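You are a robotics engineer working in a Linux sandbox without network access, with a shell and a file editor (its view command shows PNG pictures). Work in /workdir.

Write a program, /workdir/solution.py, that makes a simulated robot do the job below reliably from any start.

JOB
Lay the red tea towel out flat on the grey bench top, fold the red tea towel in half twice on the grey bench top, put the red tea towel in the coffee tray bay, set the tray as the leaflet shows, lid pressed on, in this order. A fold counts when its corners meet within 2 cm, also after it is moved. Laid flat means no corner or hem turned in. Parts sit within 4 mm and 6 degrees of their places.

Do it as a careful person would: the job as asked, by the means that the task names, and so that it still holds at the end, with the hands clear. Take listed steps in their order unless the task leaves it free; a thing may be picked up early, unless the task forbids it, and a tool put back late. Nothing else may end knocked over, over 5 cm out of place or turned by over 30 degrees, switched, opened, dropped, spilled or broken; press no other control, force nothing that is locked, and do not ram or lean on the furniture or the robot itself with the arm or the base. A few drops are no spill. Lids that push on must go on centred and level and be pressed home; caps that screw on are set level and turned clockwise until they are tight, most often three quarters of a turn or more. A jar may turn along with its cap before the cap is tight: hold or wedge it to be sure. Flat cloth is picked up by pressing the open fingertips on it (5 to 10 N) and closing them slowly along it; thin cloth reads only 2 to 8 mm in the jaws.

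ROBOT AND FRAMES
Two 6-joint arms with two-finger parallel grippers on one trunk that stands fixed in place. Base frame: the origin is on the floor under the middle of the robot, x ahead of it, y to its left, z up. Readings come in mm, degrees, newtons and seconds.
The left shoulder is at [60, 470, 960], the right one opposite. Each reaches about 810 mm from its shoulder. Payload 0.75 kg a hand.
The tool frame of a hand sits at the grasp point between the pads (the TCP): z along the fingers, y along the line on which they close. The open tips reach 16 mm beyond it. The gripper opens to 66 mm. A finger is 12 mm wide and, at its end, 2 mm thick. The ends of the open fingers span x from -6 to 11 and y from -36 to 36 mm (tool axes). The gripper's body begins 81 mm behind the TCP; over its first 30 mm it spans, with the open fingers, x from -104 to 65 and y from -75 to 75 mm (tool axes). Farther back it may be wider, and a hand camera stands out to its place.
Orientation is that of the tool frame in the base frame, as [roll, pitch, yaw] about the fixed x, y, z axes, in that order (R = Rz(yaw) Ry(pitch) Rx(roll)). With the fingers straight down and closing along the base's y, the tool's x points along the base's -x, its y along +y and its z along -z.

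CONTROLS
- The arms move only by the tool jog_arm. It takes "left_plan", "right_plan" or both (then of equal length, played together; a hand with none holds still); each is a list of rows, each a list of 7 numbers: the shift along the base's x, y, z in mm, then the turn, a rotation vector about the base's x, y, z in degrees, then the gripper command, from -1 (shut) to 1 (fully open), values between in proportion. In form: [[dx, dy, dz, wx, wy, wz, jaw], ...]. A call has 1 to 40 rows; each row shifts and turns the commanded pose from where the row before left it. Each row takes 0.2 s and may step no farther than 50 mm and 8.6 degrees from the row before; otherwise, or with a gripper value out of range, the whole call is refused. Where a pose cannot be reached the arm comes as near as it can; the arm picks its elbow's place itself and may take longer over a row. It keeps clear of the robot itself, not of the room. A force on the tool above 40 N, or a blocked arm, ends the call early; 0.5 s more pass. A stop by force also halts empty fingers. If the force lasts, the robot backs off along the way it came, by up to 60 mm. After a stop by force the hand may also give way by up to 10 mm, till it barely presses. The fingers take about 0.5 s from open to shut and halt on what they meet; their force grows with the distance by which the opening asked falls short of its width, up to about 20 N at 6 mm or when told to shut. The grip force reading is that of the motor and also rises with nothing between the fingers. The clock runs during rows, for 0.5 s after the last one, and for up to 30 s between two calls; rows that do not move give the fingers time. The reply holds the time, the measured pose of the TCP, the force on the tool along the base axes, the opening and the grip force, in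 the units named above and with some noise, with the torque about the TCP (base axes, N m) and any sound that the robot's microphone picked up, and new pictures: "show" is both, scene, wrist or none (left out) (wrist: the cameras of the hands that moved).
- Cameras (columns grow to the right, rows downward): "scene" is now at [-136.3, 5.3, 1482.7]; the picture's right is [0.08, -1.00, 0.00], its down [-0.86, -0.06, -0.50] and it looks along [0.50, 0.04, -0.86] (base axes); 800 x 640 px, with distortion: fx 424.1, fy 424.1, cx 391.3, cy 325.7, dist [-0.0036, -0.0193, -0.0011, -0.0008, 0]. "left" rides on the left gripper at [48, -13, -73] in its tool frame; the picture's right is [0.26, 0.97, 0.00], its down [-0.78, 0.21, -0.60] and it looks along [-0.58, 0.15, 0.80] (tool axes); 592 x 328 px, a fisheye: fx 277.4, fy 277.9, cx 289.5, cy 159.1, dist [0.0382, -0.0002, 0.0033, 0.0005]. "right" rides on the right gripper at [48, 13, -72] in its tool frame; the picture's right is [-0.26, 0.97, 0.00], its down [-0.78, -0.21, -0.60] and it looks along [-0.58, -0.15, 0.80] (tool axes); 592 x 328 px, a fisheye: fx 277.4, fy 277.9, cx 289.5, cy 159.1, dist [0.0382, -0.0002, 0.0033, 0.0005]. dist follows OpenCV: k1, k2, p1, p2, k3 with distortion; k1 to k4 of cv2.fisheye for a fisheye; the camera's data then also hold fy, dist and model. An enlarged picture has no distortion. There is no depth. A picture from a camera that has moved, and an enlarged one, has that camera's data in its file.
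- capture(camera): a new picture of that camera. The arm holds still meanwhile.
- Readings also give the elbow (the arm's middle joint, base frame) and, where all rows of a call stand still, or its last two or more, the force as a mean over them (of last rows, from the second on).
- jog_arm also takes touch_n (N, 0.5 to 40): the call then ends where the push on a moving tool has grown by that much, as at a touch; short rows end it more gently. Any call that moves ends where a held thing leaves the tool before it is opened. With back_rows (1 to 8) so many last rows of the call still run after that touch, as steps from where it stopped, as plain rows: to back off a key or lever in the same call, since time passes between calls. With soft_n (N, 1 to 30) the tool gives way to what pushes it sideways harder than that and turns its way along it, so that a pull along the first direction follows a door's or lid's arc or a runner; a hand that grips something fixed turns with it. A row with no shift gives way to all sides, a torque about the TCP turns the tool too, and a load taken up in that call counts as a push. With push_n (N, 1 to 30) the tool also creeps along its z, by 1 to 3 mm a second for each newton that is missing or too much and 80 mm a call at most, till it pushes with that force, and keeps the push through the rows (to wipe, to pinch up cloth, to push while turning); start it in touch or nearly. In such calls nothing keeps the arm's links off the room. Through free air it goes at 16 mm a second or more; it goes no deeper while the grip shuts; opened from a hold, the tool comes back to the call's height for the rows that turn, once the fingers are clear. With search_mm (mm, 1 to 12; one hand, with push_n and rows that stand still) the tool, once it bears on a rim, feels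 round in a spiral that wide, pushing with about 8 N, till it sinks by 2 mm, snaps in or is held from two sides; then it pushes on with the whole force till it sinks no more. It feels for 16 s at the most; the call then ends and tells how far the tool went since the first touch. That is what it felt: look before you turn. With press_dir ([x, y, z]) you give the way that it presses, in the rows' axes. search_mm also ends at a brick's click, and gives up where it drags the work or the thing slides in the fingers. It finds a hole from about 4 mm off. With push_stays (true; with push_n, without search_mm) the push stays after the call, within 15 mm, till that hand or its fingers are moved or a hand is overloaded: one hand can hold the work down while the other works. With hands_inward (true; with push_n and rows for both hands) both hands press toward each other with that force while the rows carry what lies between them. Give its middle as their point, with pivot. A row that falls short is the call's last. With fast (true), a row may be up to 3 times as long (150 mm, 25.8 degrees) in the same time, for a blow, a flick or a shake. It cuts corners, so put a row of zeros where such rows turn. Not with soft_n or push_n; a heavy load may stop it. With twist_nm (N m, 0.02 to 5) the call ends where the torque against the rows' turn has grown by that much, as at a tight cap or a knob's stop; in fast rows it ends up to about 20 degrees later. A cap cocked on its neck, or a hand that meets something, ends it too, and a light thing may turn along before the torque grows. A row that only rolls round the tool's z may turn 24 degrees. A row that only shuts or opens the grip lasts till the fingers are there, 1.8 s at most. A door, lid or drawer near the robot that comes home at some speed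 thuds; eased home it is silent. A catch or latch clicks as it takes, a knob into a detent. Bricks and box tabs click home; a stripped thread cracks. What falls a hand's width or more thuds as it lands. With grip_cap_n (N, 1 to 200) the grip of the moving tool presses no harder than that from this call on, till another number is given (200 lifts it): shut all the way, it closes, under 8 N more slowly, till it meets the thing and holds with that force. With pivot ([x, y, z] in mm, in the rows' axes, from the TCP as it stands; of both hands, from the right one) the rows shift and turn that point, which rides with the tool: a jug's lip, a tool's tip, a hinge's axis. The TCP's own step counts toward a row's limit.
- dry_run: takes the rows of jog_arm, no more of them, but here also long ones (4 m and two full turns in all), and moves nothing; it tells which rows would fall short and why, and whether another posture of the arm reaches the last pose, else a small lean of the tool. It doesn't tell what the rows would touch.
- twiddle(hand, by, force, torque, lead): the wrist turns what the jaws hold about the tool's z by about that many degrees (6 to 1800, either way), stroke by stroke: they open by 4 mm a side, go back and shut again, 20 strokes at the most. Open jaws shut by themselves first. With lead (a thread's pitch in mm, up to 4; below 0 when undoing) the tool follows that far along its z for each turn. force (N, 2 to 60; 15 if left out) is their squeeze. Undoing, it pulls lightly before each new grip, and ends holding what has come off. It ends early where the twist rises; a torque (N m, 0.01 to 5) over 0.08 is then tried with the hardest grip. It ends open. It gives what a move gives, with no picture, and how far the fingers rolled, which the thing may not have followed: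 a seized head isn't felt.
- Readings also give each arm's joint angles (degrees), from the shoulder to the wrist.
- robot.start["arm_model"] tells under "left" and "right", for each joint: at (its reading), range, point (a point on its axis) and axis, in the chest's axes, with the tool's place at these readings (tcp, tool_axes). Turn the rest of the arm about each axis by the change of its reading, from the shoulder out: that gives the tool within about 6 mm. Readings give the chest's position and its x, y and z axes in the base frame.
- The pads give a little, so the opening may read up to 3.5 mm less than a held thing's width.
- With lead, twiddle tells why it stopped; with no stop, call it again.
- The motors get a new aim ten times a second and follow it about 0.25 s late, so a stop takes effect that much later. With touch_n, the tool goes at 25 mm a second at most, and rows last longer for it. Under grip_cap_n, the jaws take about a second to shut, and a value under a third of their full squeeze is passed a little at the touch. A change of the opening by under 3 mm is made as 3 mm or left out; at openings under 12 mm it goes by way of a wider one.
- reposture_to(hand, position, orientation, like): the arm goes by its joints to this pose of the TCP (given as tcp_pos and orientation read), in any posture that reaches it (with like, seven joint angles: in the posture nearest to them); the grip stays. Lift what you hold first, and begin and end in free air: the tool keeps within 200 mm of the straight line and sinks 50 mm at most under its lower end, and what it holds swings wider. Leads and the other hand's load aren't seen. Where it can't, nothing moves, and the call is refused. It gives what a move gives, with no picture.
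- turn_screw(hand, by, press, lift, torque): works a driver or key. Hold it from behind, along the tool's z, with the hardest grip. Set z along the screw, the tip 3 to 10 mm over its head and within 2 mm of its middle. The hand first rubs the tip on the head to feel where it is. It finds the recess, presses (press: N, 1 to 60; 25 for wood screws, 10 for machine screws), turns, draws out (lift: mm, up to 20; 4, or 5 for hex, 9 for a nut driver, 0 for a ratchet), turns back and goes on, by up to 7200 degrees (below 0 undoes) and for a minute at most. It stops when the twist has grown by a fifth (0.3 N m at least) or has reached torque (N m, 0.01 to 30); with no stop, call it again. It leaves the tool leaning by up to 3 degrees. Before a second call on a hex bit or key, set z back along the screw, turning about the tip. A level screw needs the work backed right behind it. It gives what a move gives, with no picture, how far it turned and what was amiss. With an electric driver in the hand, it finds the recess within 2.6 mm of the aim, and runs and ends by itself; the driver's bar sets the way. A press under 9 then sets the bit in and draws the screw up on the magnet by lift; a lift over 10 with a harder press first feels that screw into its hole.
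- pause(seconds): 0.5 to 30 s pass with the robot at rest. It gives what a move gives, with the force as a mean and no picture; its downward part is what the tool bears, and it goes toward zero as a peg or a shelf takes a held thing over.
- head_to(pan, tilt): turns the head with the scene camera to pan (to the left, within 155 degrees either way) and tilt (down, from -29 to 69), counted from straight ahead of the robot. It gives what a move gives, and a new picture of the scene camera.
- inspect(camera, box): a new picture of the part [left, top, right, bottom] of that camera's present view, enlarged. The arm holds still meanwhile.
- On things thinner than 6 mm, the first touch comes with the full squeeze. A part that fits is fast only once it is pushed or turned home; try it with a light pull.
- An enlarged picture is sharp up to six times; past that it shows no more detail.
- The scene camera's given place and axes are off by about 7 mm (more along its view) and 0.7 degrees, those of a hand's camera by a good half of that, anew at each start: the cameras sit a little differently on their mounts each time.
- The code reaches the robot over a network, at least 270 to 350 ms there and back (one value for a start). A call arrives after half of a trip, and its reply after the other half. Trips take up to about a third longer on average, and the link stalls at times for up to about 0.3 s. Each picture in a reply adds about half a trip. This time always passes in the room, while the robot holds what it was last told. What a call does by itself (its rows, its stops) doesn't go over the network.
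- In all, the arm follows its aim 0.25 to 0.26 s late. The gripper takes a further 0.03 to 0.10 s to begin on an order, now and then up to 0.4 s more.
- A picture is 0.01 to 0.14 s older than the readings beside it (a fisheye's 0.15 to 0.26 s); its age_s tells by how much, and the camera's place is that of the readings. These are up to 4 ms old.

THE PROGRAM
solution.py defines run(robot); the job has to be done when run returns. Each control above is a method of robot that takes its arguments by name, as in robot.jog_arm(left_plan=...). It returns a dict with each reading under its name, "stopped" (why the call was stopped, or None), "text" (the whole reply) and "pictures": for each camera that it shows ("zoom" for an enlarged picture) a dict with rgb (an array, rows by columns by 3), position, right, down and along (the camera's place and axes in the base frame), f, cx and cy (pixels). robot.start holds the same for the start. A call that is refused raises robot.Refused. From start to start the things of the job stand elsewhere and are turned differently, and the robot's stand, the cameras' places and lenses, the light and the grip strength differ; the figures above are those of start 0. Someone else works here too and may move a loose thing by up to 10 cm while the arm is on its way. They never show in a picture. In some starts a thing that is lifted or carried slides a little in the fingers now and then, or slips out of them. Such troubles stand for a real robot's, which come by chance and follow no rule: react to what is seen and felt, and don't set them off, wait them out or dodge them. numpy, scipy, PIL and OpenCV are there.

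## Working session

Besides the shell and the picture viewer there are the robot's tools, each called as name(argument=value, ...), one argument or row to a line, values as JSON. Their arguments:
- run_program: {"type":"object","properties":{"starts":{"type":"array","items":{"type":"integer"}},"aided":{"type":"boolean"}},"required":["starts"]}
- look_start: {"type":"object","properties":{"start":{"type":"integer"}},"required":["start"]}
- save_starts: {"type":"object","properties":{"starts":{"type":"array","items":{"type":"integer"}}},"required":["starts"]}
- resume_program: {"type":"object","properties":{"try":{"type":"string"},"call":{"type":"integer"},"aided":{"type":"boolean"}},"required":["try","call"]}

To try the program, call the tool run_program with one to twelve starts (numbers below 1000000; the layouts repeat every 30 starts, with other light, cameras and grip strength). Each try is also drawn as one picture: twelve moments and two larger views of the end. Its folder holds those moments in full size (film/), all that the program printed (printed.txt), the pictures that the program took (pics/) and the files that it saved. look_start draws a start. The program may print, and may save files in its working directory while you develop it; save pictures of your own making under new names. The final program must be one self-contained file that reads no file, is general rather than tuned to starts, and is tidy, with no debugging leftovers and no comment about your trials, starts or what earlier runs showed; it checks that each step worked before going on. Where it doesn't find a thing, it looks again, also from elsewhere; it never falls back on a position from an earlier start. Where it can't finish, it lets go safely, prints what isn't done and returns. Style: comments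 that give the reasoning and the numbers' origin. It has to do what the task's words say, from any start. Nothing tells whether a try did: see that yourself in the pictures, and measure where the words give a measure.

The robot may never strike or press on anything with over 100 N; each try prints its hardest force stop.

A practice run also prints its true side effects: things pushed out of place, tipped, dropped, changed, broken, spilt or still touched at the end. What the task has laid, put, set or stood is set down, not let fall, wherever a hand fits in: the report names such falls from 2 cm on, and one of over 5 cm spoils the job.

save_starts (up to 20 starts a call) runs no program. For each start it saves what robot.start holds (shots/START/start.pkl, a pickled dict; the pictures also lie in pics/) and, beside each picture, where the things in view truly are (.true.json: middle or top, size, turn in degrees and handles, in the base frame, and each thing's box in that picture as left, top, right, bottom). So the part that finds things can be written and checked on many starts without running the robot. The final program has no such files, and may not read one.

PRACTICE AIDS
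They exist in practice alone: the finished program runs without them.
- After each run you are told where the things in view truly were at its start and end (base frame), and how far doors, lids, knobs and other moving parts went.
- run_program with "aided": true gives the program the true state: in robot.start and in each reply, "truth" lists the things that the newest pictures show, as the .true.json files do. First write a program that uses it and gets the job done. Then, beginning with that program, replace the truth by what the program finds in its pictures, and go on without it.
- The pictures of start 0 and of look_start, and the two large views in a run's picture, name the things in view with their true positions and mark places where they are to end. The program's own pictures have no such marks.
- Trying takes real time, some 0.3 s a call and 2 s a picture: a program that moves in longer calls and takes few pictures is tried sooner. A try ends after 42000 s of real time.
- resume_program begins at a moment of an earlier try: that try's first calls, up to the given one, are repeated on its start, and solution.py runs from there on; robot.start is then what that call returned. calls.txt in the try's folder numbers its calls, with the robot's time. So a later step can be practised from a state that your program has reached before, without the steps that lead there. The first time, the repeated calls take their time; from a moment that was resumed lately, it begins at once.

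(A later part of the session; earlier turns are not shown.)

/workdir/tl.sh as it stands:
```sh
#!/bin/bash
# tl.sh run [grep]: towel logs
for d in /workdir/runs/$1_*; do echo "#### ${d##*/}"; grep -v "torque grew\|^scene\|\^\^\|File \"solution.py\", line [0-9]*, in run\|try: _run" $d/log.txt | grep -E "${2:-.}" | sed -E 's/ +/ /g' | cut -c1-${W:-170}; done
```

run_program(
  starts=[2,3,4,5,6,7,9,12,13,14,15,16],
  aided=true,
)

```text
start 2: the program ran to its end; ended at 1501 s after 798 calls; force stops 0; side effects: ct towel is still touched; picture: runs/167_start2/film.png
truly, at the start (base frame, mm): red tea towel middle [332.0, 327.0, 761.0], its own corners [[353.0, 397.0, 743.0], [428.0, 305.0, 763.0], [341.0, 194.0, 741.0], [248.0, 415.0, 741.0]], 26% lying open; grey bench top top [575.0, 10.0, 740.0], turned -90.0 degrees; coffee tray bay top [395.0, -17.0, 745.0], turned -90.0 degrees; espresso cup middle [280.0, -345.0, 777.0], turned -94.0 degrees; espresso cup middle [364.0, -351.0, 777.0], turned -94.0 degrees; espresso cup middle [275.0, -429.0, 777.0], turned -94.0 degrees; espresso cup middle [345.0, -438.0, 777.0], turned 4.0 degrees; sugar pot middle [448.0, -356.0, 779.0], turned -94.0 degrees; milk flask middle [535.0, -395.0, 786.0], turned 73.0 degrees; sugar pot lid middle [455.0, -427.0, 762.0], turned 178.0 degrees; coffee tray middle [395.0, -100.0, 755.0], turned -90.0 degrees; crockery board middle [397.0, -395.0, 744.0], turned -94.0 degrees; leaflet middle [705.0, -180.0, 873.0], turned -90.0 degrees
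truly, at the end (base frame, mm): red tea towel middle [471.0, -3.0, 747.0], its own corners [[591.0, 196.0, 741.0], [605.0, -184.0, 752.0], [312.0, -163.0, 741.0], [329.0, 154.0, 741.0]], 84% lying open; grey bench top top [575.0, 10.0, 740.0], turned -90.0 degrees; coffee tray bay top [395.0, 529.0, 745.0], turned -92.0 degrees; espresso cup middle [280.0, -345.0, 777.0], turned -94.0 degrees; espresso cup middle [364.0, -351.0, 777.0], turned -94.0 degrees; espresso cup middle [275.0, -429.0, 777.0], turned -94.0 degrees; sugar pot middle [448.0, -356.0, 779.0], turned -94.0 degrees; milk flask middle [535.0, -395.0, 786.0], turned 73.0 degrees; sugar pot lid middle [455.0, -427.0, 762.0], turned 178.0 degrees; crockery board middle [397.0, -395.0, 744.0], turned -94.0 degrees; leaflet middle [707.0, -180.0, 873.0], turned -90.0 degrees; coffee tray middle [393.0, 446.0, 755.0], turned -92.0 degrees
Starting the towel again: a corner could not be scooped up
Starting the towel again: a corner could not be scooped up
Starting the towel again: two opposite corners could not be caught
Starting the towel again: the towel left the fingers

start 3: the program ran to its end; ended at 1501 s after 750 calls; force stops 0; side effects: none; picture: runs/167_start3/film.png
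truly, at the start (base frame, mm): red tea towel middle [438.0, 255.0, 762.0], its own corners [[495.0, 318.0, 759.0], [527.0, 190.0, 765.0], [367.0, 120.0, 741.0], [398.0, 354.0, 742.0]], 29% lying open; grey bench top top [625.0, -40.0, 740.0], turned -90.0 degrees; coffee tray bay top [445.0, -67.0, 745.0], turned -90.0 degrees; espresso cup middle [338.0, -392.0, 777.0], turned -92.0 degrees; espresso cup middle [422.0, -396.0, 777.0], turned -92.0 degrees; espresso cup middle [337.0, -486.0, 777.0], turned -120.0 degrees; espresso cup middle [419.0, -480.0, 777.0], turned -92.0 degrees; sugar pot middle [506.0, -399.0, 779.0], turned -92.0 degrees; milk flask middle [600.0, -443.0, 786.0], turned -97.0 degrees; sugar pot lid middle [503.0, -483.0, 762.0], turned -92.0 degrees; coffee tray middle [445.0, -150.0, 755.0], turned -90.0 degrees; crockery board middle [456.0, -439.0, 744.0], turned -92.0 degrees; leaflet middle [759.0, -237.0, 873.0], turned -91.0 degrees
truly, at the end (base frame, mm): red tea towel middle [498.0, -22.0, 743.0], its own corners [[373.0, -210.0, 741.0], [378.0, 179.0, 741.0], [630.0, 159.0, 741.0], [614.0, -226.0, 741.0]], 83% lying open; grey bench top top [625.0, -40.0, 740.0], turned -90.0 degrees; espresso cup middle [338.0, -392.0, 777.0], turned -92.0 degrees; espresso cup middle [422.0, -396.0, 777.0], turned -92.0 degrees; espresso cup middle [337.0, -486.0, 777.0], turned -120.0 degrees; espresso cup middle [419.0, -480.0, 777.0], turned -92.0 degrees; sugar pot middle [506.0, -399.0, 779.0], turned -92.0 degrees; milk flask middle [600.0, -443.0, 786.0], turned -97.0 degrees; sugar pot lid middle [503.0, -483.0, 762.0], turned -92.0 degrees; coffee tray middle [419.0, 370.0, 755.0], turned -98.0 degrees; crockery board middle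 [456.0, -439.0, 744.0], turned -92.0 degrees; leaflet middle [759.0, -237.0, 873.0], turned -91.0 degrees
Starting the towel again: the corners do not meet
Starting the towel again: the near hem does not lie free
Starting the towel again: a corner could not be scooped up

start 4: the program ran to its end; ended at 1501 s after 769 calls; force stops 0; side effects: ct towel is still touched; picture: runs/167_start4/film.png
truly, at the start (base frame, mm): red tea towel middle [457.0, 397.0, 759.0], its own corners [[452.0, 465.0, 741.0], [556.0, 372.0, 765.0], [495.0, 297.0, 768.0], [366.0, 450.0, 743.0]], 29% lying open; grey bench top top [625.0, 110.0, 740.0], turned -90.0 degrees; coffee tray bay top [445.0, 83.0, 745.0], turned -90.0 degrees; espresso cup middle [327.0, -249.0, 777.0], turned -89.0 degrees; espresso cup middle [411.0, -247.0, 777.0], turned -89.0 degrees; espresso cup middle [383.0, -381.0, 774.0], turned 131.0 degrees; espresso cup middle [594.0, -331.0, 777.0], turned 117.0 degrees; sugar pot middle [495.0, -246.0, 779.0], turned -89.0 degrees; milk flask middle [600.0, -241.0, 786.0], turned -24.0 degrees; sugar pot lid middle [496.0, -330.0, 762.0], turned -89.0 degrees; coffee tray middle [445.0, 0.0, 755.0], turned -90.0 degrees; crockery board middle [447.0, -289.0, 744.0], turned -89.0 degrees
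truly, at the end (base frame, mm): red tea towel middle [466.0, 70.0, 745.0], its own corners [[384.0, -106.0, 786.0], [355.0, 257.0, 770.0], [620.0, 242.0, 741.0], [470.0, -106.0, 743.0]], 77% lying open; grey bench top top [625.0, 110.0, 740.0], turned -90.0 degrees; coffee tray bay top [446.0, 635.0, 745.0], turned -93.0 degrees; espresso cup middle [327.0, -249.0, 777.0], turned -89.0 degrees; espresso cup middle [411.0, -247.0, 777.0], turned -89.0 degrees; espresso cup middle [383.0, -381.0, 774.0], turned 131.0 degrees; espresso cup middle [594.0, -331.0, 777.0], turned 117.0 degrees; sugar pot middle [495.0, -246.0, 779.0], turned -89.0 degrees; milk flask middle [600.0, -241.0, 786.0], turned -24.0 degrees; sugar pot lid middle [496.0, -330.0, 762.0], turned -89.0 degrees; crockery board middle [447.0, -289.0, 744.0], turned -89.0 degrees; coffee tray middle [442.0, 552.0, 755.0], turned -93.0 degrees; leaflet middle [764.0, -97.0, 873.0], turned -89.0 degrees
Starting the towel again: the corners do not meet
Starting the towel again: no tip of the triangle lies free
Starting the towel again: the corners do not meet

start 5: the program ran to its end; ended at 1502 s after 759 calls; force stops 0; side effects: none; picture: runs/167_start5/film.png
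truly, at the start (base frame, mm): red tea towel middle [324.0, 334.0, 760.0], its own corners [[370.0, 402.0, 741.0], [414.0, 282.0, 761.0], [206.0, 214.0, 741.0], [286.0, 436.0, 742.0]], 29% lying open; grey bench top top [575.0, 10.0, 740.0], turned -90.0 degrees; coffee tray bay top [395.0, -17.0, 745.0], turned -90.0 degrees; espresso cup middle [265.0, -348.0, 777.0], turned -90.0 degrees; espresso cup middle [349.0, -348.0, 777.0], turned -90.0 degrees; espresso cup middle [265.0, -432.0, 777.0], turned -90.0 degrees; espresso cup middle [350.0, -441.0, 777.0], turned 134.0 degrees; sugar pot middle [433.0, -348.0, 779.0], turned -90.0 degrees; milk flask middle [532.0, -397.0, 786.0], turned -167.0 degrees; sugar pot lid middle [470.0, -477.0, 759.0], turned 105.0 degrees; coffee tray middle [395.0, -100.0, 755.0], turned -90.0 degrees; crockery board middle [385.0, -390.0, 744.0], turned -90.0 degrees; leaflet middle [711.0, -218.0, 873.0], turned -91.0 degrees
truly, at the end (base frame, mm): red tea towel middle [396.0, -67.0, 745.0], its own corners [[511.0, -55.0, 745.0], [510.0, -62.0, 742.0], [507.0, -66.0, 744.0], [515.0, -38.0, 744.0]], 26% lying open; grey bench top top [575.0, 10.0, 740.0], turned -90.0 degrees; coffee tray bay top [400.0, 534.0, 745.0], turned -91.0 degrees; espresso cup middle [265.0, -348.0, 777.0], turned -90.0 degrees; espresso cup middle [349.0, -348.0, 777.0], turned -90.0 degrees; espresso cup middle [265.0, -432.0, 777.0], turned -90.0 degrees; espresso cup middle [350.0, -441.0, 777.0], turned 134.0 degrees; sugar pot middle [433.0, -348.0, 779.0], turned -90.0 degrees; milk flask middle [532.0, -397.0, 786.0], turned -167.0 degrees; sugar pot lid middle [470.0, -477.0, 759.0], turned 105.0 degrees; coffee tray middle [398.0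, 451.0, 755.0], turned -91.0 degrees; crockery board middle [385.0, -390.0, 744.0], turned -90.0 degrees
Starting the towel again: the corners do not meet
Starting the towel again: the corners do not meet

start 6: the program ran to its end; ended at 1503 s after 760 calls; force stops 0; side effects: none; picture: runs/167_start6/film.png
truly, at the start (base frame, mm): red tea towel middle [418.0, 301.0, 760.0], its own corners [[425.0, 365.0, 741.0], [528.0, 279.0, 758.0], [436.0, 148.0, 741.0], [334.0, 353.0, 743.0]], 31% lying open; grey bench top top [575.0, 60.0, 740.0], turned -90.0 degrees; coffee tray bay top [395.0, 33.0, 745.0], turned -90.0 degrees; espresso cup middle [265.0, -298.0, 777.0], turned -90.0 degrees; espresso cup middle [349.0, -298.0, 777.0], turned -90.0 degrees; espresso cup middle [265.0, -382.0, 777.0], turned -90.0 degrees; espresso cup middle [349.0, -382.0, 777.0], turned -90.0 degrees; sugar pot middle [433.0, -298.0, 779.0], turned -90.0 degrees; milk flask middle [531.0, -344.0, 786.0], turned 66.0 degrees; sugar pot lid middle [436.0, -410.0, 762.0], turned -176.0 degrees; coffee tray middle [395.0, -50.0, 755.0], turned -90.0 degrees; crockery board middle [385.0, -340.0, 744.0], turned -90.0 degrees
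truly, at the end (base frame, mm): red tea towel middle [488.0, 109.0, 742.0], its own corners [[682.0, 194.0, 747.0], [391.0, -75.0, 742.0], [388.0, -75.0, 741.0], [680.0, 190.0, 741.0]], 53% lying open; grey bench top top [575.0, 60.0, 740.0], turned -90.0 degrees; coffee tray bay top [398.0, 585.0, 745.0], turned -91.0 degrees; espresso cup middle [265.0, -298.0, 777.0], turned -90.0 degrees; espresso cup middle [349.0, -298.0, 777.0], turned -90.0 degrees; espresso cup middle [265.0, -382.0, 777.0], turned -90.0 degrees; espresso cup middle [349.0, -382.0, 777.0], turned -90.0 degrees; sugar pot middle [433.0, -298.0, 779.0], turned -90.0 degrees; milk flask middle [531.0, -344.0, 786.0], turned 66.0 degrees; sugar pot lid middle [436.0, -410.0, 762.0], turned -176.0 degrees; crockery board middle [385.0, -340.0, 744.0], turned -90.0 degrees; leaflet middle [705.0, -130.0, 873.0], turned -90.0 degrees
Starting the towel again: the near hem does not lie free
Starting the towel again: the corners do not meet

start 7: the program ran to its end; ended at 1502 s after 765 calls; force stops 0; side effects: ct towel is still touched; picture: runs/167_start7/film.png
truly, at the start (base frame, mm): red tea towel middle [429.0, 237.0, 763.0], its own corners [[457.0, 295.0, 756.0], [516.0, 193.0, 782.0], [414.0, 199.0, 805.0], [359.0, 314.0, 742.0]], 23% lying open; grey bench top top [575.0, -40.0, 740.0], turned -90.0 degrees; coffee tray bay top [395.0, -67.0, 745.0], turned -90.0 degrees; espresso cup middle [289.0, -430.0, 777.0], turned 126.0 degrees; espresso cup middle [364.0, -399.0, 777.0], turned -88.0 degrees; espresso cup middle [298.0, -531.0, 774.0], turned -76.0 degrees; espresso cup middle [387.0, -483.0, 777.0], turned -109.0 degrees; sugar pot middle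 [448.0, -396.0, 779.0], turned -88.0 degrees; milk flask middle [529.0, -394.0, 786.0], turned -88.0 degrees; sugar pot lid middle [487.0, -486.0, 762.0], turned 32.0 degrees; coffee tray middle [395.0, -150.0, 755.0], turned -90.0 degrees; crockery board middle [401.0, -440.0, 744.0], turned -88.0 degrees; leaflet middle [708.0, -238.0, 873.0], turned -91.0 degrees
truly, at the end (base frame, mm): red tea towel middle [483.0, -23.0, 746.0], its own corners [[627.0, 171.0, 743.0], [613.0, -220.0, 741.0], [395.0, -211.0, 807.0], [341.0, 167.0, 745.0]], 87% lying open; grey bench top top [575.0, -40.0, 740.0], turned -90.0 degrees; espresso cup middle [289.0, -430.0, 777.0], turned 126.0 degrees; espresso cup middle [364.0, -399.0, 777.0], turned -88.0 degrees; espresso cup middle [298.0, -531.0, 774.0], turned -76.0 degrees; espresso cup middle [387.0, -483.0, 777.0], turned -109.0 degrees; sugar pot middle [448.0, -396.0, 779.0], turned -88.0 degrees; milk flask middle [529.0, -394.0, 786.0], turned -88.0 degrees; sugar pot lid middle [487.0, -486.0, 762.0], turned 32.0 degrees; crockery board middle [401.0, -440.0, 744.0], turned -88.0 degrees; coffee tray middle [420.0, 391.0, 755.0], turned -84.0 degrees; leaflet middle [708.0, -238.0, 873.0], turned -91.0 degrees
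Starting the towel again: no tip of the triangle lies free
Starting the towel again: a corner could not be scooped up
Starting the towel again: the corners do not meet

start 9: the program ran to its end; ended at 1507 s after 856 calls; force stops 0; side effects: none; picture: runs/167_start9/film.png
truly, at the start (base frame, mm): red tea towel middle [477.0, 296.0, 763.0], its own corners [[499.0, 344.0, 741.0], [571.0, 237.0, 761.0], [451.0, 289.0, 802.0], [436.0, 391.0, 741.0]], 27% lying open; grey bench top top [625.0, 10.0, 740.0], turned -90.0 degrees; coffee tray bay top [445.0, -17.0, 745.0], turned -90.0 degrees; espresso cup middle [315.0, -348.0, 777.0], turned -90.0 degrees; espresso cup middle [399.0, -348.0, 777.0], turned -90.0 degrees; espresso cup middle [323.0, -441.0, 777.0], turned -73.0 degrees; espresso cup middle [447.0, -428.0, 777.0], turned 95.0 degrees; sugar pot middle [483.0, -348.0, 779.0], turned -90.0 degrees; milk flask middle [546.0, -363.0, 786.0], turned 88.0 degrees; sugar pot lid middle [545.0, -440.0, 762.0], turned -10.0 degrees; coffee tray middle [445.0, -100.0, 755.0], turned -90.0 degrees; crockery board middle [435.0, -390.0, 744.0], turned -90.0 degrees
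truly, at the end (base frame, mm): red tea towel middle [409.0, 0.0, 742.0], its own corners [[479.0, -197.0, 749.0], [479.0, 188.0, 751.0], [478.0, 198.0, 741.0], [483.0, -191.0, 741.0]], 51% lying open; grey bench top top [625.0, 10.0, 740.0], turned -90.0 degrees; coffee tray bay top [445.0, 523.0, 745.0], turned -92.0 degrees; espresso cup middle [315.0, -348.0, 777.0], turned -90.0 degrees; espresso cup middle [399.0, -348.0, 777.0], turned -90.0 degrees; espresso cup middle [323.0, -441.0, 777.0], turned -73.0 degrees; espresso cup middle [447.0, -428.0, 777.0], turned 95.0 degrees; sugar pot middle [483.0, -348.0, 779.0], turned -90.0 degrees; milk flask middle [546.0, -363.0, 786.0], turned 88.0 degrees; sugar pot lid middle [545.0, -440.0, 762.0], turned -10.0 degrees; crockery board middle [435.0, -390.0, 744.0], turned -90.0 degrees; coffee tray middle [442.0, 439.0, 755.0], turned -92.0 degrees; leaflet middle [763.0, -198.0, 873.0], turned -91.0 degrees
Starting the towel again: the corners do not meet

start 12: the program ran to its end; ended at 1502 s after 756 calls; force stops 0; side effects: ct towel is still touched; picture: runs/167_start12/film.png
truly, at the start (base frame, mm): red tea towel middle [480.0, 386.0, 760.0], its own corners [[462.0, 492.0, 741.0], [593.0, 403.0, 756.0], [449.0, 352.0, 790.0], [386.0, 464.0, 742.0]], 29% lying open; grey bench top top [625.0, 110.0, 740.0], turned -90.0 degrees; coffee tray bay top [445.0, 83.0, 745.0], turned -90.0 degrees; espresso cup middle [321.0, -252.0, 777.0], turned -89.0 degrees; espresso cup middle [393.0, -281.0, 777.0], turned -176.0 degrees; espresso cup middle [322.0, -336.0, 777.0], turned -89.0 degrees; espresso cup middle [425.0, -363.0, 777.0], turned -113.0 degrees; sugar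 pot middle [489.0, -250.0, 779.0], turned -89.0 degrees; milk flask middle [571.0, -249.0, 786.0], turned -89.0 degrees; sugar pot lid middle [524.0, -348.0, 762.0], turned 120.0 degrees; coffee tray middle [445.0, 0.0, 755.0], turned -90.0 degrees; crockery board middle [441.0, -293.0, 744.0], turned -89.0 degrees; leaflet middle [755.0, -80.0, 873.0], turned -90.0 degrees
truly, at the end (base frame, mm): red tea towel middle [379.0, -12.0, 1302.0], its own corners [[385.0, -21.0, 1095.0], [331.0, -86.0, 1359.0], [325.0, -96.0, 1399.0], [350.0, 28.0, 1113.0]], 12% lying open; grey bench top top [625.0, 110.0, 740.0], turned -90.0 degrees; coffee tray bay top [454.0, 634.0, 745.0], turned -86.0 degrees; espresso cup middle [321.0, -252.0, 777.0], turned -89.0 degrees; espresso cup middle [393.0, -281.0, 777.0], turned -176.0 degrees; espresso cup middle [322.0, -336.0, 777.0], turned -89.0 degrees; espresso cup middle [425.0, -363.0, 777.0], turned -113.0 degrees; sugar pot middle [489.0, -250.0, 779.0], turned -89.0 degrees; milk flask middle [571.0, -249.0, 786.0], turned -89.0 degrees; sugar pot lid middle [524.0, -348.0, 762.0], turned 120.0 degrees
Starting the towel again: no tip of the triangle lies free
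Starting the towel again: the corners do not meet
Starting the towel again: the near hem does not lie free
Starting the towel again: the towel left the fingers

start 13: the program ran to its end; ended at 1504 s after 779 calls; force stops 0; side effects: ct towel is still touched; picture: runs/167_start13/film.png
truly, at the start (base frame, mm): red tea towel middle [395.0, 299.0, 761.0], its own corners [[399.0, 365.0, 741.0], [497.0, 290.0, 760.0], [428.0, 177.0, 741.0], [333.0, 362.0, 742.0]], 28% lying open; grey bench top top [575.0, 60.0, 740.0], turned -90.0 degrees; coffee tray bay top [395.0, 33.0, 745.0], turned -90.0 degrees; espresso cup middle [268.0, -304.0, 777.0], turned -90.0 degrees; espresso cup middle [352.0, -304.0, 777.0], turned -90.0 degrees; espresso cup middle [267.0, -388.0, 777.0], turned -90.0 degrees; espresso cup middle [540.0, -391.0, 777.0], turned 71.0 degrees; sugar pot middle [436.0, -305.0, 779.0], turned -90.0 degrees; milk flask middle [550.0, -304.0, 786.0], turned 107.0 degrees; sugar pot lid middle [370.0, -379.0, 762.0], turned -8.0 degrees; coffee tray middle [395.0, -50.0, 755.0], turned -90.0 degrees
truly, at the end (base frame, mm): red tea towel middle [388.0, -56.0, 1141.0], its own corners [[457.0, -37.0, 923.0], [398.0, -87.0, 1127.0], [381.0, -77.0, 1401.0], [429.0, -69.0, 1018.0]], 10% lying open; grey bench top top [575.0, 60.0, 740.0], turned -90.0 degrees; coffee tray bay top [400.0, 579.0, 745.0], turned -90.0 degrees; espresso cup middle [268.0, -304.0, 777.0], turned -90.0 degrees; espresso cup middle [352.0, -304.0, 777.0], turned -90.0 degrees; espresso cup middle [267.0, -388.0, 777.0], turned -90.0 degrees; espresso cup middle [540.0, -391.0, 777.0], turned 71.0 degrees; sugar pot middle [436.0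, -305.0, 779.0], turned -90.0 degrees; milk flask middle [550.0, -304.0, 786.0], turned 107.0 degrees; sugar pot lid middle [370.0, -379.0, 762.0], turned -8.0 degrees
Starting the towel again: the near hem does not lie free
Starting the towel again: the towel left the fingers
Starting the towel again: a corner could not be scooped up
Starting the towel again: no tip of the triangle lies free
Starting the towel again: no tip of the triangle lies free
Starting the towel again: no tip of the triangle lies free
Starting the towel again: no tip of the triangle lies free

start 14: the program ran to its end; ended at 1463 s after 748 calls; force stops 1, the hardest at 40 N; side effects: none; picture: runs/167_start14/film.png
truly, at the start (base frame, mm): red tea towel middle [361.0, 406.0, 761.0], its own corners [[343.0, 476.0, 741.0], [465.0, 393.0, 754.0], [383.0, 259.0, 741.0], [231.0, 459.0, 741.0]], 32% lying open; grey bench top top [575.0, 110.0, 740.0], turned -90.0 degrees; coffee tray bay top [395.0, 83.0, 745.0], turned -90.0 degrees; espresso cup middle [284.0, -244.0, 777.0], turned -93.0 degrees; espresso cup middle [368.0, -248.0, 777.0], turned -93.0 degrees; espresso cup middle [280.0, -328.0, 777.0], turned -93.0 degrees; espresso cup middle [527.0, -349.0, 777.0], turned 119.0 degrees; sugar pot middle [452.0, -252.0, 779.0], turned -93.0 degrees; milk flask middle [526.0, -269.0, 786.0], turned 11.0 degrees; sugar pot lid middle [398.0, -335.0, 762.0], turned 111.0 degrees; coffee tray middle [395.0, 0.0, 755.0], turned -90.0 degrees; crockery board middle [402.0, -292.0, 744.0], turned -93.0 degrees; leaflet middle [705.0, -80.0, 873.0], turned -90.0 degrees
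truly, at the end (base frame, mm): red tea towel middle [394.0, 97.0, 750.0], its own corners [[473.0, 26.0, 752.0], [486.0, 11.0, 747.0], [483.0, 13.0, 749.0], [484.0, 28.0, 752.0]], 27% lying open; grey bench top top [575.0, 110.0, 740.0], turned -90.0 degrees; coffee tray bay top [396.0, 98.0, 745.0], turned -91.0 degrees; espresso cup middle [392.0, -119.0, 775.0], turned -112.0 degrees; espresso cup middle [393.0, -41.0, 775.0], turned -76.0 degrees; espresso cup middle [315.0, -118.0, 775.0], turned -91.0 degrees; espresso cup middle [316.0, -39.0, 775.0], turned 164.0 degrees; sugar pot middle [470.0, -42.0, 777.0], turned -75.0 degrees; milk flask middle [470.0, -121.0, 784.0], turned 28.0 degrees; sugar pot lid middle [470.0, -42.0, 816.0], turned 136.0 degrees

start 15: the program ran to its end; ended at 1505 s after 842 calls; force stops 0; side effects: ct towel is still touched; picture: runs/167_start15/film.png
truly, at the start (base frame, mm): red tea towel middle [351.0, 300.0, 763.0], its own corners [[370.0, 366.0, 744.0], [452.0, 273.0, 756.0], [357.0, 255.0, 799.0], [272.0, 388.0, 741.0]], 28% lying open; grey bench top top [625.0, 10.0, 740.0], turned -90.0 degrees; coffee tray bay top [445.0, -17.0, 745.0], turned -90.0 degrees; espresso cup middle [321.0, -344.0, 777.0], turned -92.0 degrees; espresso cup middle [414.0, -377.0, 777.0], turned -96.0 degrees; espresso cup middle [595.0, -468.0, 777.0], turned 25.0 degrees; espresso cup middle [367.0, -477.0, 774.0], turned 23.0 degrees; sugar pot middle [516.0, -355.0, 779.0], turned 158.0 degrees; milk flask middle [603.0, -350.0, 786.0], turned 72.0 degrees; sugar pot lid middle [457.0, -475.0, 760.0], turned -9.0 degrees; coffee tray middle [445.0, -100.0, 755.0], turned -90.0 degrees; crockery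 board middle [440.0, -391.0, 744.0], turned -92.0 degrees; leaflet middle [762.0, -189.0, 873.0], turned -89.0 degrees
truly, at the end (base frame, mm): red tea towel middle [511.0, 92.0, 742.0], its own corners [[396.0, -80.0, 741.0], [710.0, 147.0, 741.0], [709.0, 152.0, 742.0], [396.0, -79.0, 743.0]], 52% lying open; grey bench top top [625.0, 10.0, 740.0], turned -90.0 degrees; coffee tray bay top [441.0, 524.0, 745.0], turned -93.0 degrees; espresso cup middle [321.0, -344.0, 777.0], turned -92.0 degrees; espresso cup middle [414.0, -377.0, 777.0], turned -96.0 degrees; espresso cup middle [595.0, -468.0, 777.0], turned 25.0 degrees; espresso cup middle [367.0, -477.0, 774.0], turned 23.0 degrees; sugar pot middle [516.0, -355.0, 779.0], turned 158.0 degrees; milk flask middle [603.0, -350.0, 786.0], turned 72.0 degrees; sugar pot lid middle [457.0, -475.0, 760.0], turned -9.0 degrees; coffee tray middle [436.0, 440.0, 755.0], turned -93.0 degrees; leaflet middle [762.0, -189.0, 873.0], turned -89.0 degrees; crockery board middle [440.0, -391.0, 744.0], turned -92.0 degrees
Starting the towel again: the corners do not meet
Starting the towel again: two opposite corners could not be caught
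Starting the towel again: the near hem does not lie free

start 16: the program ran to its end; ended at 1503 s after 762 calls; force stops 0; side effects: ct towel is still touched; picture: runs/167_start16/film.png
truly, at the start (base frame, mm): red tea towel middle [444.0, 357.0, 760.0], its own corners [[440.0, 426.0, 741.0], [535.0, 336.0, 753.0], [437.0, 191.0, 741.0], [344.0, 435.0, 741.0]], 30% lying open; grey bench top top [675.0, 110.0, 740.0], turned -90.0 degrees; coffee tray bay top [495.0, 83.0, 745.0], turned -90.0 degrees; espresso cup middle [363.0, -254.0, 777.0], turned -89.0 degrees; espresso cup middle [447.0, -253.0, 777.0], turned -89.0 degrees; espresso cup middle [364.0, -338.0, 777.0], turned -89.0 degrees; espresso cup middle [490.0, -333.0, 777.0], turned 130.0 degrees; sugar pot middle [531.0, -251.0, 779.0], turned -89.0 degrees; milk flask middle [662.0, -178.0, 778.0], turned 175.0 degrees; sugar pot lid middle [593.0, -338.0, 762.0], turned 79.0 degrees; coffee tray middle [495.0, 0.0, 755.0], turned -90.0 degrees; crockery board middle [483.0, -294.0, 744.0], turned -89.0 degrees; leaflet middle [805.0, -80.0, 873.0], turned -90.0 degrees
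truly, at the end (base frame, mm): red tea towel middle [477.0, 72.0, 746.0], its own corners [[614.0, 265.0, 745.0], [602.0, -123.0, 749.0], [312.0, -73.0, 742.0], [329.0, 219.0, 741.0]], 89% lying open; grey bench top top [675.0, 110.0, 740.0], turned -90.0 degrees; coffee tray bay top [490.0, 620.0, 745.0], turned -93.0 degrees; espresso cup middle [363.0, -254.0, 777.0], turned -89.0 degrees; espresso cup middle [447.0, -253.0, 777.0], turned -89.0 degrees; espresso cup middle [364.0, -338.0, 777.0], turned -89.0 degrees; espresso cup middle [490.0, -333.0, 777.0], turned 130.0 degrees; sugar pot middle [531.0, -251.0, 779.0], turned -89.0 degrees; milk flask middle [662.0, -178.0, 778.0], turned 175.0 degrees; sugar pot lid middle [593.0, -338.0, 762.0], turned 79.0 degrees; crockery board middle [483.0, -294.0, 744.0], turned -89.0 degrees
truly, parts that move: brown carton back bottom flap turns from 90 (shut) to 0 (open) degrees: 0 at the start, 0 to 0 on the way, 0 at the end; brown carton front bottom flap turns from 90 (shut) to 0 (open) degrees: 0 at the start, 0 to 0 on the way, 0 at the end; brown carton left bottom flap turns from 90 (shut) to 0 (open) degrees: 0 at the start, 0 to 0 on the way, 0 at the end; brown carton right bottom flap turns from 90 (shut) to 0 (open) degrees: -0 at the start, -0 to -0 on the way, -0 at the end
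Starting the towel again: two opposite corners could not be caught
Starting the towel again: the corners do not meet
```

```bash
cd /workdir; W=125 ./tl.sh 167 "UNDONE|UNFOLD|LONG HEM|FOLD|CHECK|STOWED|ALL DONE|CUT|Error|BAYED|sides short|LOST" | sed -E 's/ ang \[[^]]*\]//'
```

```text
#### 167_start12
85 UNDONE t=170 no tip of the triangle lies free 
136 LONG HEM 283.6
 sides short [-4.7 11.7 -2.4 -1.6] blunt [1.2 2.1 5.9 2.7] area 0.998 4
254 FOLD1 t=499 494,245,1 482,-135,1 475,-144,8 493,233,5 top 15 open 0.50 GAP 13.0 13.0
255 CHECK 12 true 13 (12 1 z4) 8,0 0,3 11,0
256 CHECK 12 true 13 (9 7 z7) 1,2 0,3 11,1
315 FOLD2 t=631 UV (0 0 1) (-5 14 6) (11 17 1) (-11 -1 4) top 25 MAX 28
316 CHECK 29 true 28 (22 18 z5) 12,12 0,19 21,0 11,2
316 UNDONE t=631 the corners do not meet 
437 LONG HEM 877.6
 sides short [-5.4 5.8 -7.7 -4.5] blunt [1.6 1.3 3.2 1. ] area 1.006 4
545 FOLD1 t=1082 476,-133,1 475,246,20 409,253,11 410,-139,14 top 20 open 0.50 GAP 67.0 68.0
546 CHECK 80 true 67 (6 66 z9) 5,80 4,0 0,34
547 CHECK 61 true 68 (7 66 z13) 0,60 0,34 11,0
571 UNFOLD 1127.9
 sides short [ -7.9 -4.7 216.4 180.3] blunt [ 2.7 3. 20.7 3.6] area 0.365 5
584 UNDONE t=1158 the near hem does not lie free 
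635 UNDONE t=1266 the towel left the fingers 
CUT
#### 167_start13
119 LONG HEM 236.4
 sides short [ 1.4 10. -7.6 -0.7] blunt [5. 0.9 4.4 1. ] area 0.985 4
235 FOLD1 t=441 458,-162,1 487,229,5 494,229,1 464,-150,1 top 12 open 0.51 GAP 8.0 13.0
236 CHECK 4 true 8 (1 7 z4) 1,0 4,0
237 CHECK 16 true 13 (12 5 z0) 2,3 1,6 14,1
260 UNFOLD 491.9
 sides short [ -4.6 1.9 146.2 161.6] blunt [2.1 5.1 7.5 5.6] area 0.446 5
273 UNDONE t=521 the near hem does not lie free 
326 UNDONE t=636 the towel left the fingers 
433 LONG HEM 862.6
 sides short [ 9.7 7.6 -4.1 -4.7] blunt [3.7 1.4 3.2 3.7] area 0.995 4
534 UNDONE t=1051 a corner could not be scooped up 
676 UNDONE t=1278 no tip of the triangle lies free 
707 UNDONE t=1345 no tip of the triangle lies free 
740 UNDONE t=1413 no tip of the triangle lies free 
773 UNDONE t=1481 no tip of the triangle lies free 
CUT
#### 167_start14
124 LONG HEM 243.3
 sides short [-4.4 6.4 -2.9 -1.3] blunt [1.5 2.3 2.8 1.2] area 0.998 4
237 FOLD1 t=455 484,-126,1 488,260,1 483,256,3 476,-135,1 top 13 open 0.50 GAP 7.0 12.0
238 CHECK 2 true 7 (4 5 z2) 2,1 2,0
239 CHECK 14 true 12 (9 8 z0) 2,6 1,8 11,0
299 FOLD2 t=585 UV (-13 10 6) (0 0 1) (-4 3 3) (1 16 6) top 18 MAX 17
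300 CHECK 15 true 17 (13 16 z5) 1,0 0,14 3,0
340 BAYED t=696 474,554,12 488,539,7 483,542,9 484,557,12 top 32 open 0.27 GAP 6.0 10.0 21.0 bay [-103. -85.] [99. 80.]
341 CHECK 19 true 21 (15 18 z5) 1,19 1,2
341 STOWED 695.5
ALL DONE 1455.1
#### 167_start15
136 LONG HEM 283.2
 sides short [-1.2 0.4 -3.8 -0.6] blunt [2.3 0.7 1.5 1.8] area 1.010 4
248 FOLD1 t=490 485,-197,3 478,194,8 487,188,1 485,-201,1 top 12 open 0.51 GAP 4.0 13.0
249 CHECK 10 true 13 (6 9 z7) 0,0 1,4 9,0
250 CHECK 3 true 4 (4 0 z2) 1,1 1,1
311 FOLD2 t=620 UV (5 17 4) (5 7 4) (0 0 1) (6 21 6) top 32 MAX 23
312 CHECK 18 true 23 (6 21 z5) 0,15 9,0 2,4
312 UNDONE t=620 the corners do not meet 
457 UNDONE t=804 two opposite corners could not be caught 
609 LONG HEM 1055.6
 sides short [102.2 22.9 28.6 -3.8] blunt [ 0. 2.3 14.5 2.6] area 0.795 5
622 UNDONE t=1085 the near hem does not lie free 
720 LONG HEM 1275.4
 sides short [ 4.1 4.3 -3.2 2.4] blunt [1.6 0.4 2.1 1.7] area 0.994 4
834 FOLD1 t=1478 489,-197,1 486,185,1 480,189,2 489,-197,3 top 16 open 0.51 GAP 2.0 7.0
835 CHECK 11 true 7 (4 6 z1) 3,0 8,0 4,6
836 CHECK 7 true 2 (0 0 z2) 3,2 6,0
CUT
#### 167_start16
179 UNDONE t=361 two opposite corners could not be caught 
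229 LONG HEM 464.8
 sides short [-2.8 15.2 0.1 29.5] blunt [ 1.6 5.8 10.6 20.3] area 0.910 5
 sides short [-3.5 0.8 2.4 -4.1] blunt [3.3 3.8 1.8 6.6] area 1.010 4
420 FOLD1 t=823 511,268,2 509,-124,3 507,-127,3 503,260,12 top 12 open 0.52 GAP 4.0 15.0
421 CHECK 3 true 15 (8 8 z10) 1,0 2,1
422 CHECK 7 true 4 (3 2 z0) 0,3 2,3 6,1
483 FOLD2 t=952 UV (0 0 2) (9 25 6) (22 20 4) (-9 7 12) top 25 MAX 35
484 CHECK 31 true 35 (31 25 z10) 13,17 24,0 0,19
484 UNDONE t=952 the corners do not meet 
618 LONG HEM 1203.0
 sides short [ 2. 15.2 -6.5 3. ] blunt [2.5 3.4 2.2 3.8] area 0.981 4
 sides short [-3.9 4.2 0.8 -2. ] blunt [3.6 3.8 1.1 3.5] area 1.010 4
CUT
#### 167_start2
125 LONG HEM 259.5
 sides short [ 4.9 6.7 -1.7 1.3] blunt [2. 1.3 2.4 2.2] area 0.977 4
220 UNDONE t=437 a corner could not be scooped up 
352 LONG HEM 692.0
 sides short [-3.1 13.9 -6.2 1.3] blunt [2.3 1.6 5.1 3.8] area 0.978 4
453 UNDONE t=870 a corner could not be scooped up 
597 UNDONE t=1100 two opposite corners could not be caught 
628 UNDONE t=1164 the towel left the fingers 
756 LONG HEM 1399.2
 sides short [-0. 13.6 0.3 -3.1] blunt [4.7 1.2 1.4 7.2] area 0.975 4
CUT
#### 167_start3
114 LONG HEM 237.1
 sides short [-0.3 -3.6 1. -9.5] blunt [0.1 1.4 4.1 3.8] area 0.995 4
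228 FOLD1 t=450 486,-229,4 496,161,3 493,157,1 491,-227,1 top 10 open 0.51 GAP 5.0 6.0
229 CHECK 3 true 5 (4 3 z2) 1,0 2,0
230 CHECK 6 true 6 (2 5 z3) 0,0 1,3 4,0
290 FOLD2 t=582 UV (21 9 2) (4 -7 3) (0 0 1) (17 0 6) top 21 MAX 24
291 CHECK 25 true 24 (21 16 z5) 2,2 0,17 18,0 2,5
291 UNDONE t=582 the corners do not meet 
413 LONG HEM 808.3
 sides short [-54.9 35.7 31.5 225.4] blunt [ 2.9 5.3 6.4 11.3] area 0.648 4
426 UNDONE t=839 the near hem does not lie free 
552 LONG HEM 1087.0
 sides short [-1.5 -1.8 -0.2 -2.8] blunt [1.2 2. 3.1 2.1] area 0.999 4
647 UNDONE t=1272 a corner could not be scooped up 
718 LONG HEM 1422.2
 sides short [-0.3 5.9 5.6 0.2] blunt [1.7 1.3 3.2 2.6] area 0.990 4
CUT
#### 167_start4
107 LONG HEM 216.4
 sides short [-1.2 5.7 -4.8 -2.3] blunt [1.5 1.3 1.5 1.9] area 1.005 4
224 FOLD1 t=429 504,254,7 486,-124,1 486,-132,6 503,257,8 top 10 open 0.51 GAP 3.0 9.0
225 CHECK 2 true 3 (3 1 z1) 0,1 0,0
226 CHECK 4 true 9 (8 0 z5) 2,2 3,0
286 FOLD2 t=559 UV (-22 -14 4) (-13 4 7) (0 0 1) (-23 -15 6) top 26 MAX 28
287 CHECK 27 true 28 (23 19 z6) 0,13 20,0 0,18
287 UNDONE t=559 the corners do not meet 
365 UNDONE t=706 no tip of the triangle lies free 
414 LONG HEM 813.7
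 sides short [ 4.5 3.6 -1.3 -6.1] blunt [2.5 3.6 2.6 3.3] area 0.992 4
534 FOLD1 t=1028 482,-109,3 484,276,5 488,272,1 490,-110,1 top 15 open 0.50 GAP 7.0 8.0
535 CHECK 2 true 7 (4 4 z4) 1,0 0,1
536 CHECK 7 true 8 (1 8 z2) 6,1 7,0
597 FOLD2 t=1159 UV (20 23 4) (1 1 5) (0 0 1) (1 15 22) top 23 MAX 31
598 CHECK 35 true 31 (20 23 z21) 25,13 0,23 19,0 9,4
598 UNDONE t=1159 the corners do not meet 
689 LONG HEM 1342.8
 sides short [-5.3 32.8 4.4 68.9] blunt [10.5 3.1 0.3 3.9] area 0.829 4
CUT
#### 167_start5
123 LONG HEM 269.1
 sides short [-4.2 24.2 -5.6 43.3] blunt [1.3 1.8 3.4 0. ] area 0.892 4
 sides short [-5.6 6.1 -9.6 -3.1] blunt [0.5 4.1 9.2 2.9] area 0.992 4
337 FOLD1 t=681 492,198,1 474,-188,1 468,-186,3 489,189,14 top 17 open 0.51 GAP 7.0 16.0
338 CHECK 10 true 16 (9 3 z13) 5,5 7,0 1,7
339 CHECK 11 true 7 (2 6 z2) 8,0 11,0
399 FOLD2 t=812 UV (0 0 1) (3 21 5) (17 24 3) (-9 3 14) top 22 MAX 35
400 CHECK 36 true 35 (26 24 z13) 2,21 23,0 19,5 2,27
400 UNDONE t=812 the corners do not meet 
574 LONG HEM 1142.0
 sides short [ 1.6 0.7 1.7 -0.5] blunt [2. 4.8 0.9 1.5] area 1.000 4
681 FOLD1 t=1338 480,-196,1 486,196,2 482,196,9 478,-194,7 top 10 open 0.50 GAP 7.0 8.0
682 CHECK 5 true 8 (0 4 z7) 0,4 2,0
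683 CHECK 4 true 7 (2 2 z6) 0,1 4,0
757 FOLD2 t=1498 UV (6 4 5) (0 0 2) (-5 -1 4) (20 14 4) top 24 MAX 29
758 CHECK 30 true 29 (25 15 z3) 14,0 26,0 14,4 0,14
758 UNDONE t=1498 the corners do not meet 
CUT
#### 167_start6
140 LONG HEM 269.2
 sides short [ 74.1 13.5 132.2 4.5] blunt [0. 4.1 5.3 1. ] area 0.760 5
153 UNDONE t=300 the near hem does not lie free 
247 LONG HEM 491.8
 sides short [ 4.3 9.5 -3.7 1.6] blunt [0.9 3.1 3. 1.6] area 0.979 4
383 FOLD1 t=742 469,237,1 481,-144,1 479,-156,1 469,235,3 top 8 open 0.50 GAP 3.0 12.0
384 CHECK 3 true 3 (2 0 z2) 1,0 1,3
385 CHECK 7 true 12 (12 2 z0) 3,5 4,6
445 FOLD2 t=876 UV (0 0 1) (-7 13 9) (9 11 3) (-2 -1 2) top 22 MAX 17
446 CHECK 17 true 17 (16 14 z8) 13,11 12,2 1,11
446 UNDONE t=876 the corners do not meet 
536 LONG HEM 1062.0
 sides short [-3.2 7.6 2.1 89.2] blunt [2.4 3.2 2.3 1.9] area 0.865 6
 sides short [-4.5 0.9 -4.1 2.3] blunt [0.8 1.9 2.8 3. ] area 1.004 4
747 FOLD1 t=1460 482,249,6 504,-145,2 501,-148,1 483,244,1 top 9 open 0.52 GAP 4.0 7.0
748 CHECK 1 true 7 (5 1 z5) 0,1 0,0
749 CHECK 8 true 4 (3 3 z1) 4,0 1,6 4,1
CUT
#### 167_start7
139 UNDONE t=271 no tip of the triangle lies free 
205 LONG HEM 407.1
 sides short [12.8 9. 55.5 -4.4] blunt [ 6.4 2.9 13.2 4.1] area 0.898 5
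302 UNDONE t=592 a corner could not be scooped up 
396 LONG HEM 778.6
 sides short [-5.2 5. 2.7 8.4] blunt [1.7 1.3 2. 2.2] area 0.983 4
510 FOLD1 t=981 480,178,2 489,-209,2 485,-212,4 474,180,8 top 14 open 0.51 GAP 5.0 9.0
511 CHECK 3 true 9 (2 6 z6) 0,0 1,2
512 CHECK 7 true 5 (3 4 z2) 1,3 1,4 5,0
574 FOLD2 t=1118 UV (-11 -20 2) (-16 -10 6) (0 0 1) (-20 -22 8) top 26 MAX 30
575 CHECK 31 true 30 (20 22 z7) 15,11 17,0 12,4 1,25
575 UNDONE t=1118 the corners do not meet 
692 LONG HEM 1340.7
 sides short [ 0.2 -0.2 0.8 -1.4] blunt [2.2 1.9 1.7 3. ] area 1.009 4
CUT
#### 167_start9
130 LONG HEM 240.2
 sides short [-2.6 -1.7 4.4 -7.1] blunt [2.2 3.4 3.2 1.7] area 0.996 4
240 FOLD1 t=438 479,188,13 476,-200,4 483,-200,3 484,190,2 top 14 open 0.51 GAP 7.0 12.0
241 CHECK 6 true 12 (2 5 z11) 1,5 3,0
242 CHECK 3 true 7 (0 7 z1) 1,1 2,0
301 FOLD2 t=568 UV (-2 2 11) (14 23 3) (1 18 6) (0 0 2) top 41 MAX 27
302 CHECK 29 true 27 (16 23 z9) 0,18 11,19 0,25 12,0
302 UNDONE t=568 the corners do not meet 
645 LONG HEM 1129.3
 sides short [-4.1 32.8 -3.2 7.7] blunt [ 4.8 1.5 10.4 6.8] area 0.922 4
 sides short [-6.9 5.9 6.7 0.1] blunt [8.4 1.5 7.5 2.2] area 0.994 5
853 FOLD1 t=1499 479,-197,9 479,188,11 478,198,1 483,-191,1 top 11 open 0.51 GAP 11.0 14.0
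854 CHECK 13 true 14 (10 1 z10) 7,0 9,0 1,8
855 CHECK 4 true 11 (6 4 z8) 0,3 0,0
CUT
```

```bash
cd /workdir && for d in runs/167_*; do echo "## ${d##*/}"; awk '/ scoop a/{f=1} f{print} /FOLD2/{f=0}' $d/log.txt | grep -v "STOP\|HELD 2" | sed -E 's/ +/ /g' | awk '/^ aim/{a=$0;next} {if(a)print a; a=""; print}' | cut -c1-110; done
```

```text
## 167_start12
289 scoop a32 w 2.5 f 33
 HOLD r a32 d28 w 2.5 f 33 (-10 -1 35) (-5 3 45)
 end 0.59 [437.2 36.8] 50 guess off [-9.6 22.7]
 aim [-1.2 -2.9] [-10.5 -1.5]
309 UV (0 0 1) (-49 15 50) (-49 16 60) (-11 0 6) top 60 MAX 78
 piece [377.3 -32.9] 52 199 x 159 fill 0.944
315 FOLD2 t=631 UV (0 0 1) (-5 14 6) (11 17 1) (-11 -1 4) top 25 MAX 28
## 167_start13
## 167_start14
273 scoop a32 w 2.6 f 32
 HOLD r a32 d28 w 2.4 f 33 (-14 1 24) (-2 2 29)
 end 0.42 [461.1 36.4] 47 guess off [13.2 27.3]
 aim [-10.6 -1.1] [-17. -0.6]
293 UV (-46 10 39) (0 0 1) (-4 3 3) (-48 19 49) top 49 MAX 71
 piece [392.5 -33.6] 50 199 x 157 fill 0.969
299 FOLD2 t=585 UV (-13 10 6) (0 0 1) (-4 3 3) (1 16 6) top 18 MAX 17
## 167_start15
285 scoop a32 w 2.6 f 27
 HOLD r a31 d28 w 2.6 f 27 (-2 1 24) (6 -0 25)
 end 0.41 [484.4 -0.4] 42 guess off [26.5 8. ]
 aim [-12.8 -2.3] [-14.5 -7.9]
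305 UV (-37 22 45) (5 7 7) (0 0 1) (-41 28 49) top 49 MAX 69
 piece [406.1 -64.8] 43 199 x 163 fill 0.929
311 FOLD2 t=620 UV (5 17 4) (5 7 4) (0 0 1) (6 21 6) top 32 MAX 23
## 167_start16
457 scoop a32 w 2.3 f 31
 HOLD r a32 d28 w 2.3 f 31 (2 -2 23) (4 0 30)
 end 0.73 [497.8 40.6] 50 guess off [-5. 32.9]
 aim [-14.2 0.2] [-13.2 -3.3]
477 UV (0 0 2) (-50 24 44) (-52 24 51) (-10 7 12) top 51 MAX 75
 piece [443.9 -25.8] 53 204 x 159 fill 0.921
483 FOLD2 t=952 UV (0 0 2) (9 25 6) (22 20 4) (-9 7 12) top 25 MAX 35
## 167_start2
## 167_start3
264 scoop a28 w 2.5 f 29
 HOLD r a28 d28 w 2.5 f 29 (0 -2 32) (-3 -3 31)
 end 0.32 [469.2 -26.5] 38 guess off [ 9.6 -15.3]
 aim [13.9 16.2] [13.5 12. ]
284 UV (-32 9 51) (4 -7 3) (0 0 1) (-37 4 52) top 52 MAX 64
 piece [404.1 -77.5] 36 197 x 158 fill 0.947
290 FOLD2 t=582 UV (21 9 2) (4 -7 3) (0 0 1) (17 0 6) top 21 MAX 24
## 167_start4
260 scoop a32 w 2.2 f 34
 HOLD r a32 d28 w 2.2 f 33 (-3 -2 25) (-4 2 36)
 end 0.61 [472.4 44. ] 49 guess off [21.1 22.7]
 aim [-21.2 -10.7] [-19.3 -8.4]
280 UV (0 0 7) (-40 22 42) (-41 17 52) (-1 0 8) top 52 MAX 63
 piece [414.7 -19.3] 49 201 x 158 fill 0.941
286 FOLD2 t=559 UV (-22 -14 4) (-13 4 7) (0 0 1) (-23 -15 6) top 26 MAX 28
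571 scoop a31 w 3.5 f 4
 HOLD r a30 d28 w 3.5 f 4 (-1 -2 34) (-22 -11 5)
 end 0.61 [471. 46.3] 50 guess off [18.5 26.3]
 aim [-20.4 -11.5] [-15.8 -6.2]
591 UV (-44 21 47) (1 1 6) (0 0 1) (-42 13 16) top 47 MAX 67
 piece [417.1 -17.5] 50 199 x 159 fill 0.942
597 FOLD2 t=1159 UV (20 23 4) (1 1 5) (0 0 1) (1 15 22) top 23 MAX 31
## 167_start5
373 scoop a32 w 2.5 f 33
 HOLD r a32 d28 w 2.3 f 33 (3 -1 23) (4 2 28)
 end 0.54 [458.7 19.1] 45 guess off [ 2.1 26.2]
 aim [ 1.4 -7.1] [ 0.7 -10.6]
393 UV (0 0 1) (-42 23 44) (-42 22 51) (-8 3 14) top 51 MAX 69
 piece [395.5 -40. ] 44 205 x 159 fill 0.923
399 FOLD2 t=812 UV (0 0 1) (3 21 5) (17 24 3) (-9 3 14) top 22 MAX 35
718 scoop a21 w 1.8 f 33
731 scoop a28 w 2.3 f 34
 HOLD r a28 d28 w 2.3 f 33 (1 -3 29) (14 1 30)
 end 0.46 [462.8 4.3] 44 guess off [ 3.2 15.5]
 aim [ 1.9 -7.8] [ 3.9 -14.2]
751 UV (-42 10 50) (0 0 2) (-6 -0 10) (-40 20 57) top 57 MAX 71
 piece [398.4 -53.5] 44 205 x 159 fill 0.921
757 FOLD2 t=1498 UV (6 4 5) (0 0 2) (-5 -1 4) (20 14 4) top 24 MAX 29
## 167_start6
419 scoop a32 w 2.5 f 30
 HOLD r a32 d28 w 2.5 f 30 (-5 -0 31) (-2 3 42)
 end 0.54 [449.4 9.2] 44 guess off [1.5 5.6]
 aim [ 3.4 -5. ] [ 0.6 -7.8]
439 UV (0 0 1) (-49 14 50) (-48 10 62) (-3 -0 3) top 62 MAX 78
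 piece [382.8 -54.4] 44 204 x 155 fill 0.943
445 FOLD2 t=876 UV (0 0 1) (-7 13 9) (9 11 3) (-2 -1 2) top 22 MAX 17
## 167_start7
548 scoop a32 w 2.5 f 25
 HOLD r a32 d28 w 2.5 f 25 (-12 3 29) (3 5 35)
 end 0.48 [472.1 -12.1] 34 guess off [ 5. 10.5]
 aim [-9.1 8.4] [-13. -0.2]
568 UV (0 0 3) (-41 9 44) (-39 17 54) (-8 -1 8) top 54 MAX 66
 piece [391.6 -63.2] 34 203 x 158 fill 0.937
574 FOLD2 t=1118 UV (-11 -20 2) (-16 -10 6) (0 0 1) (-20 -22 8) top 26 MAX 30
## 167_start9
275 scoop a32 w 2.5 f 28
 HOLD r a32 d28 w 2.5 f 28 (1 6 34) (-9 3 33)
 end 0.64 [455.8 18.9] 42 guess off [-6.7 34.3]
 aim [-4.2 0.2] [-18.1 -6.8]
295 UV (-1 1 11) (-45 19 55) (-47 11 48) (0 0 2) top 55 MAX 72
 piece [385.7 -41.5] 42 200 x 158 fill 0.884
301 FOLD2 t=568 UV (-2 2 11) (14 23 3) (1 18 6) (0 0 2) top 41 MAX 27
```

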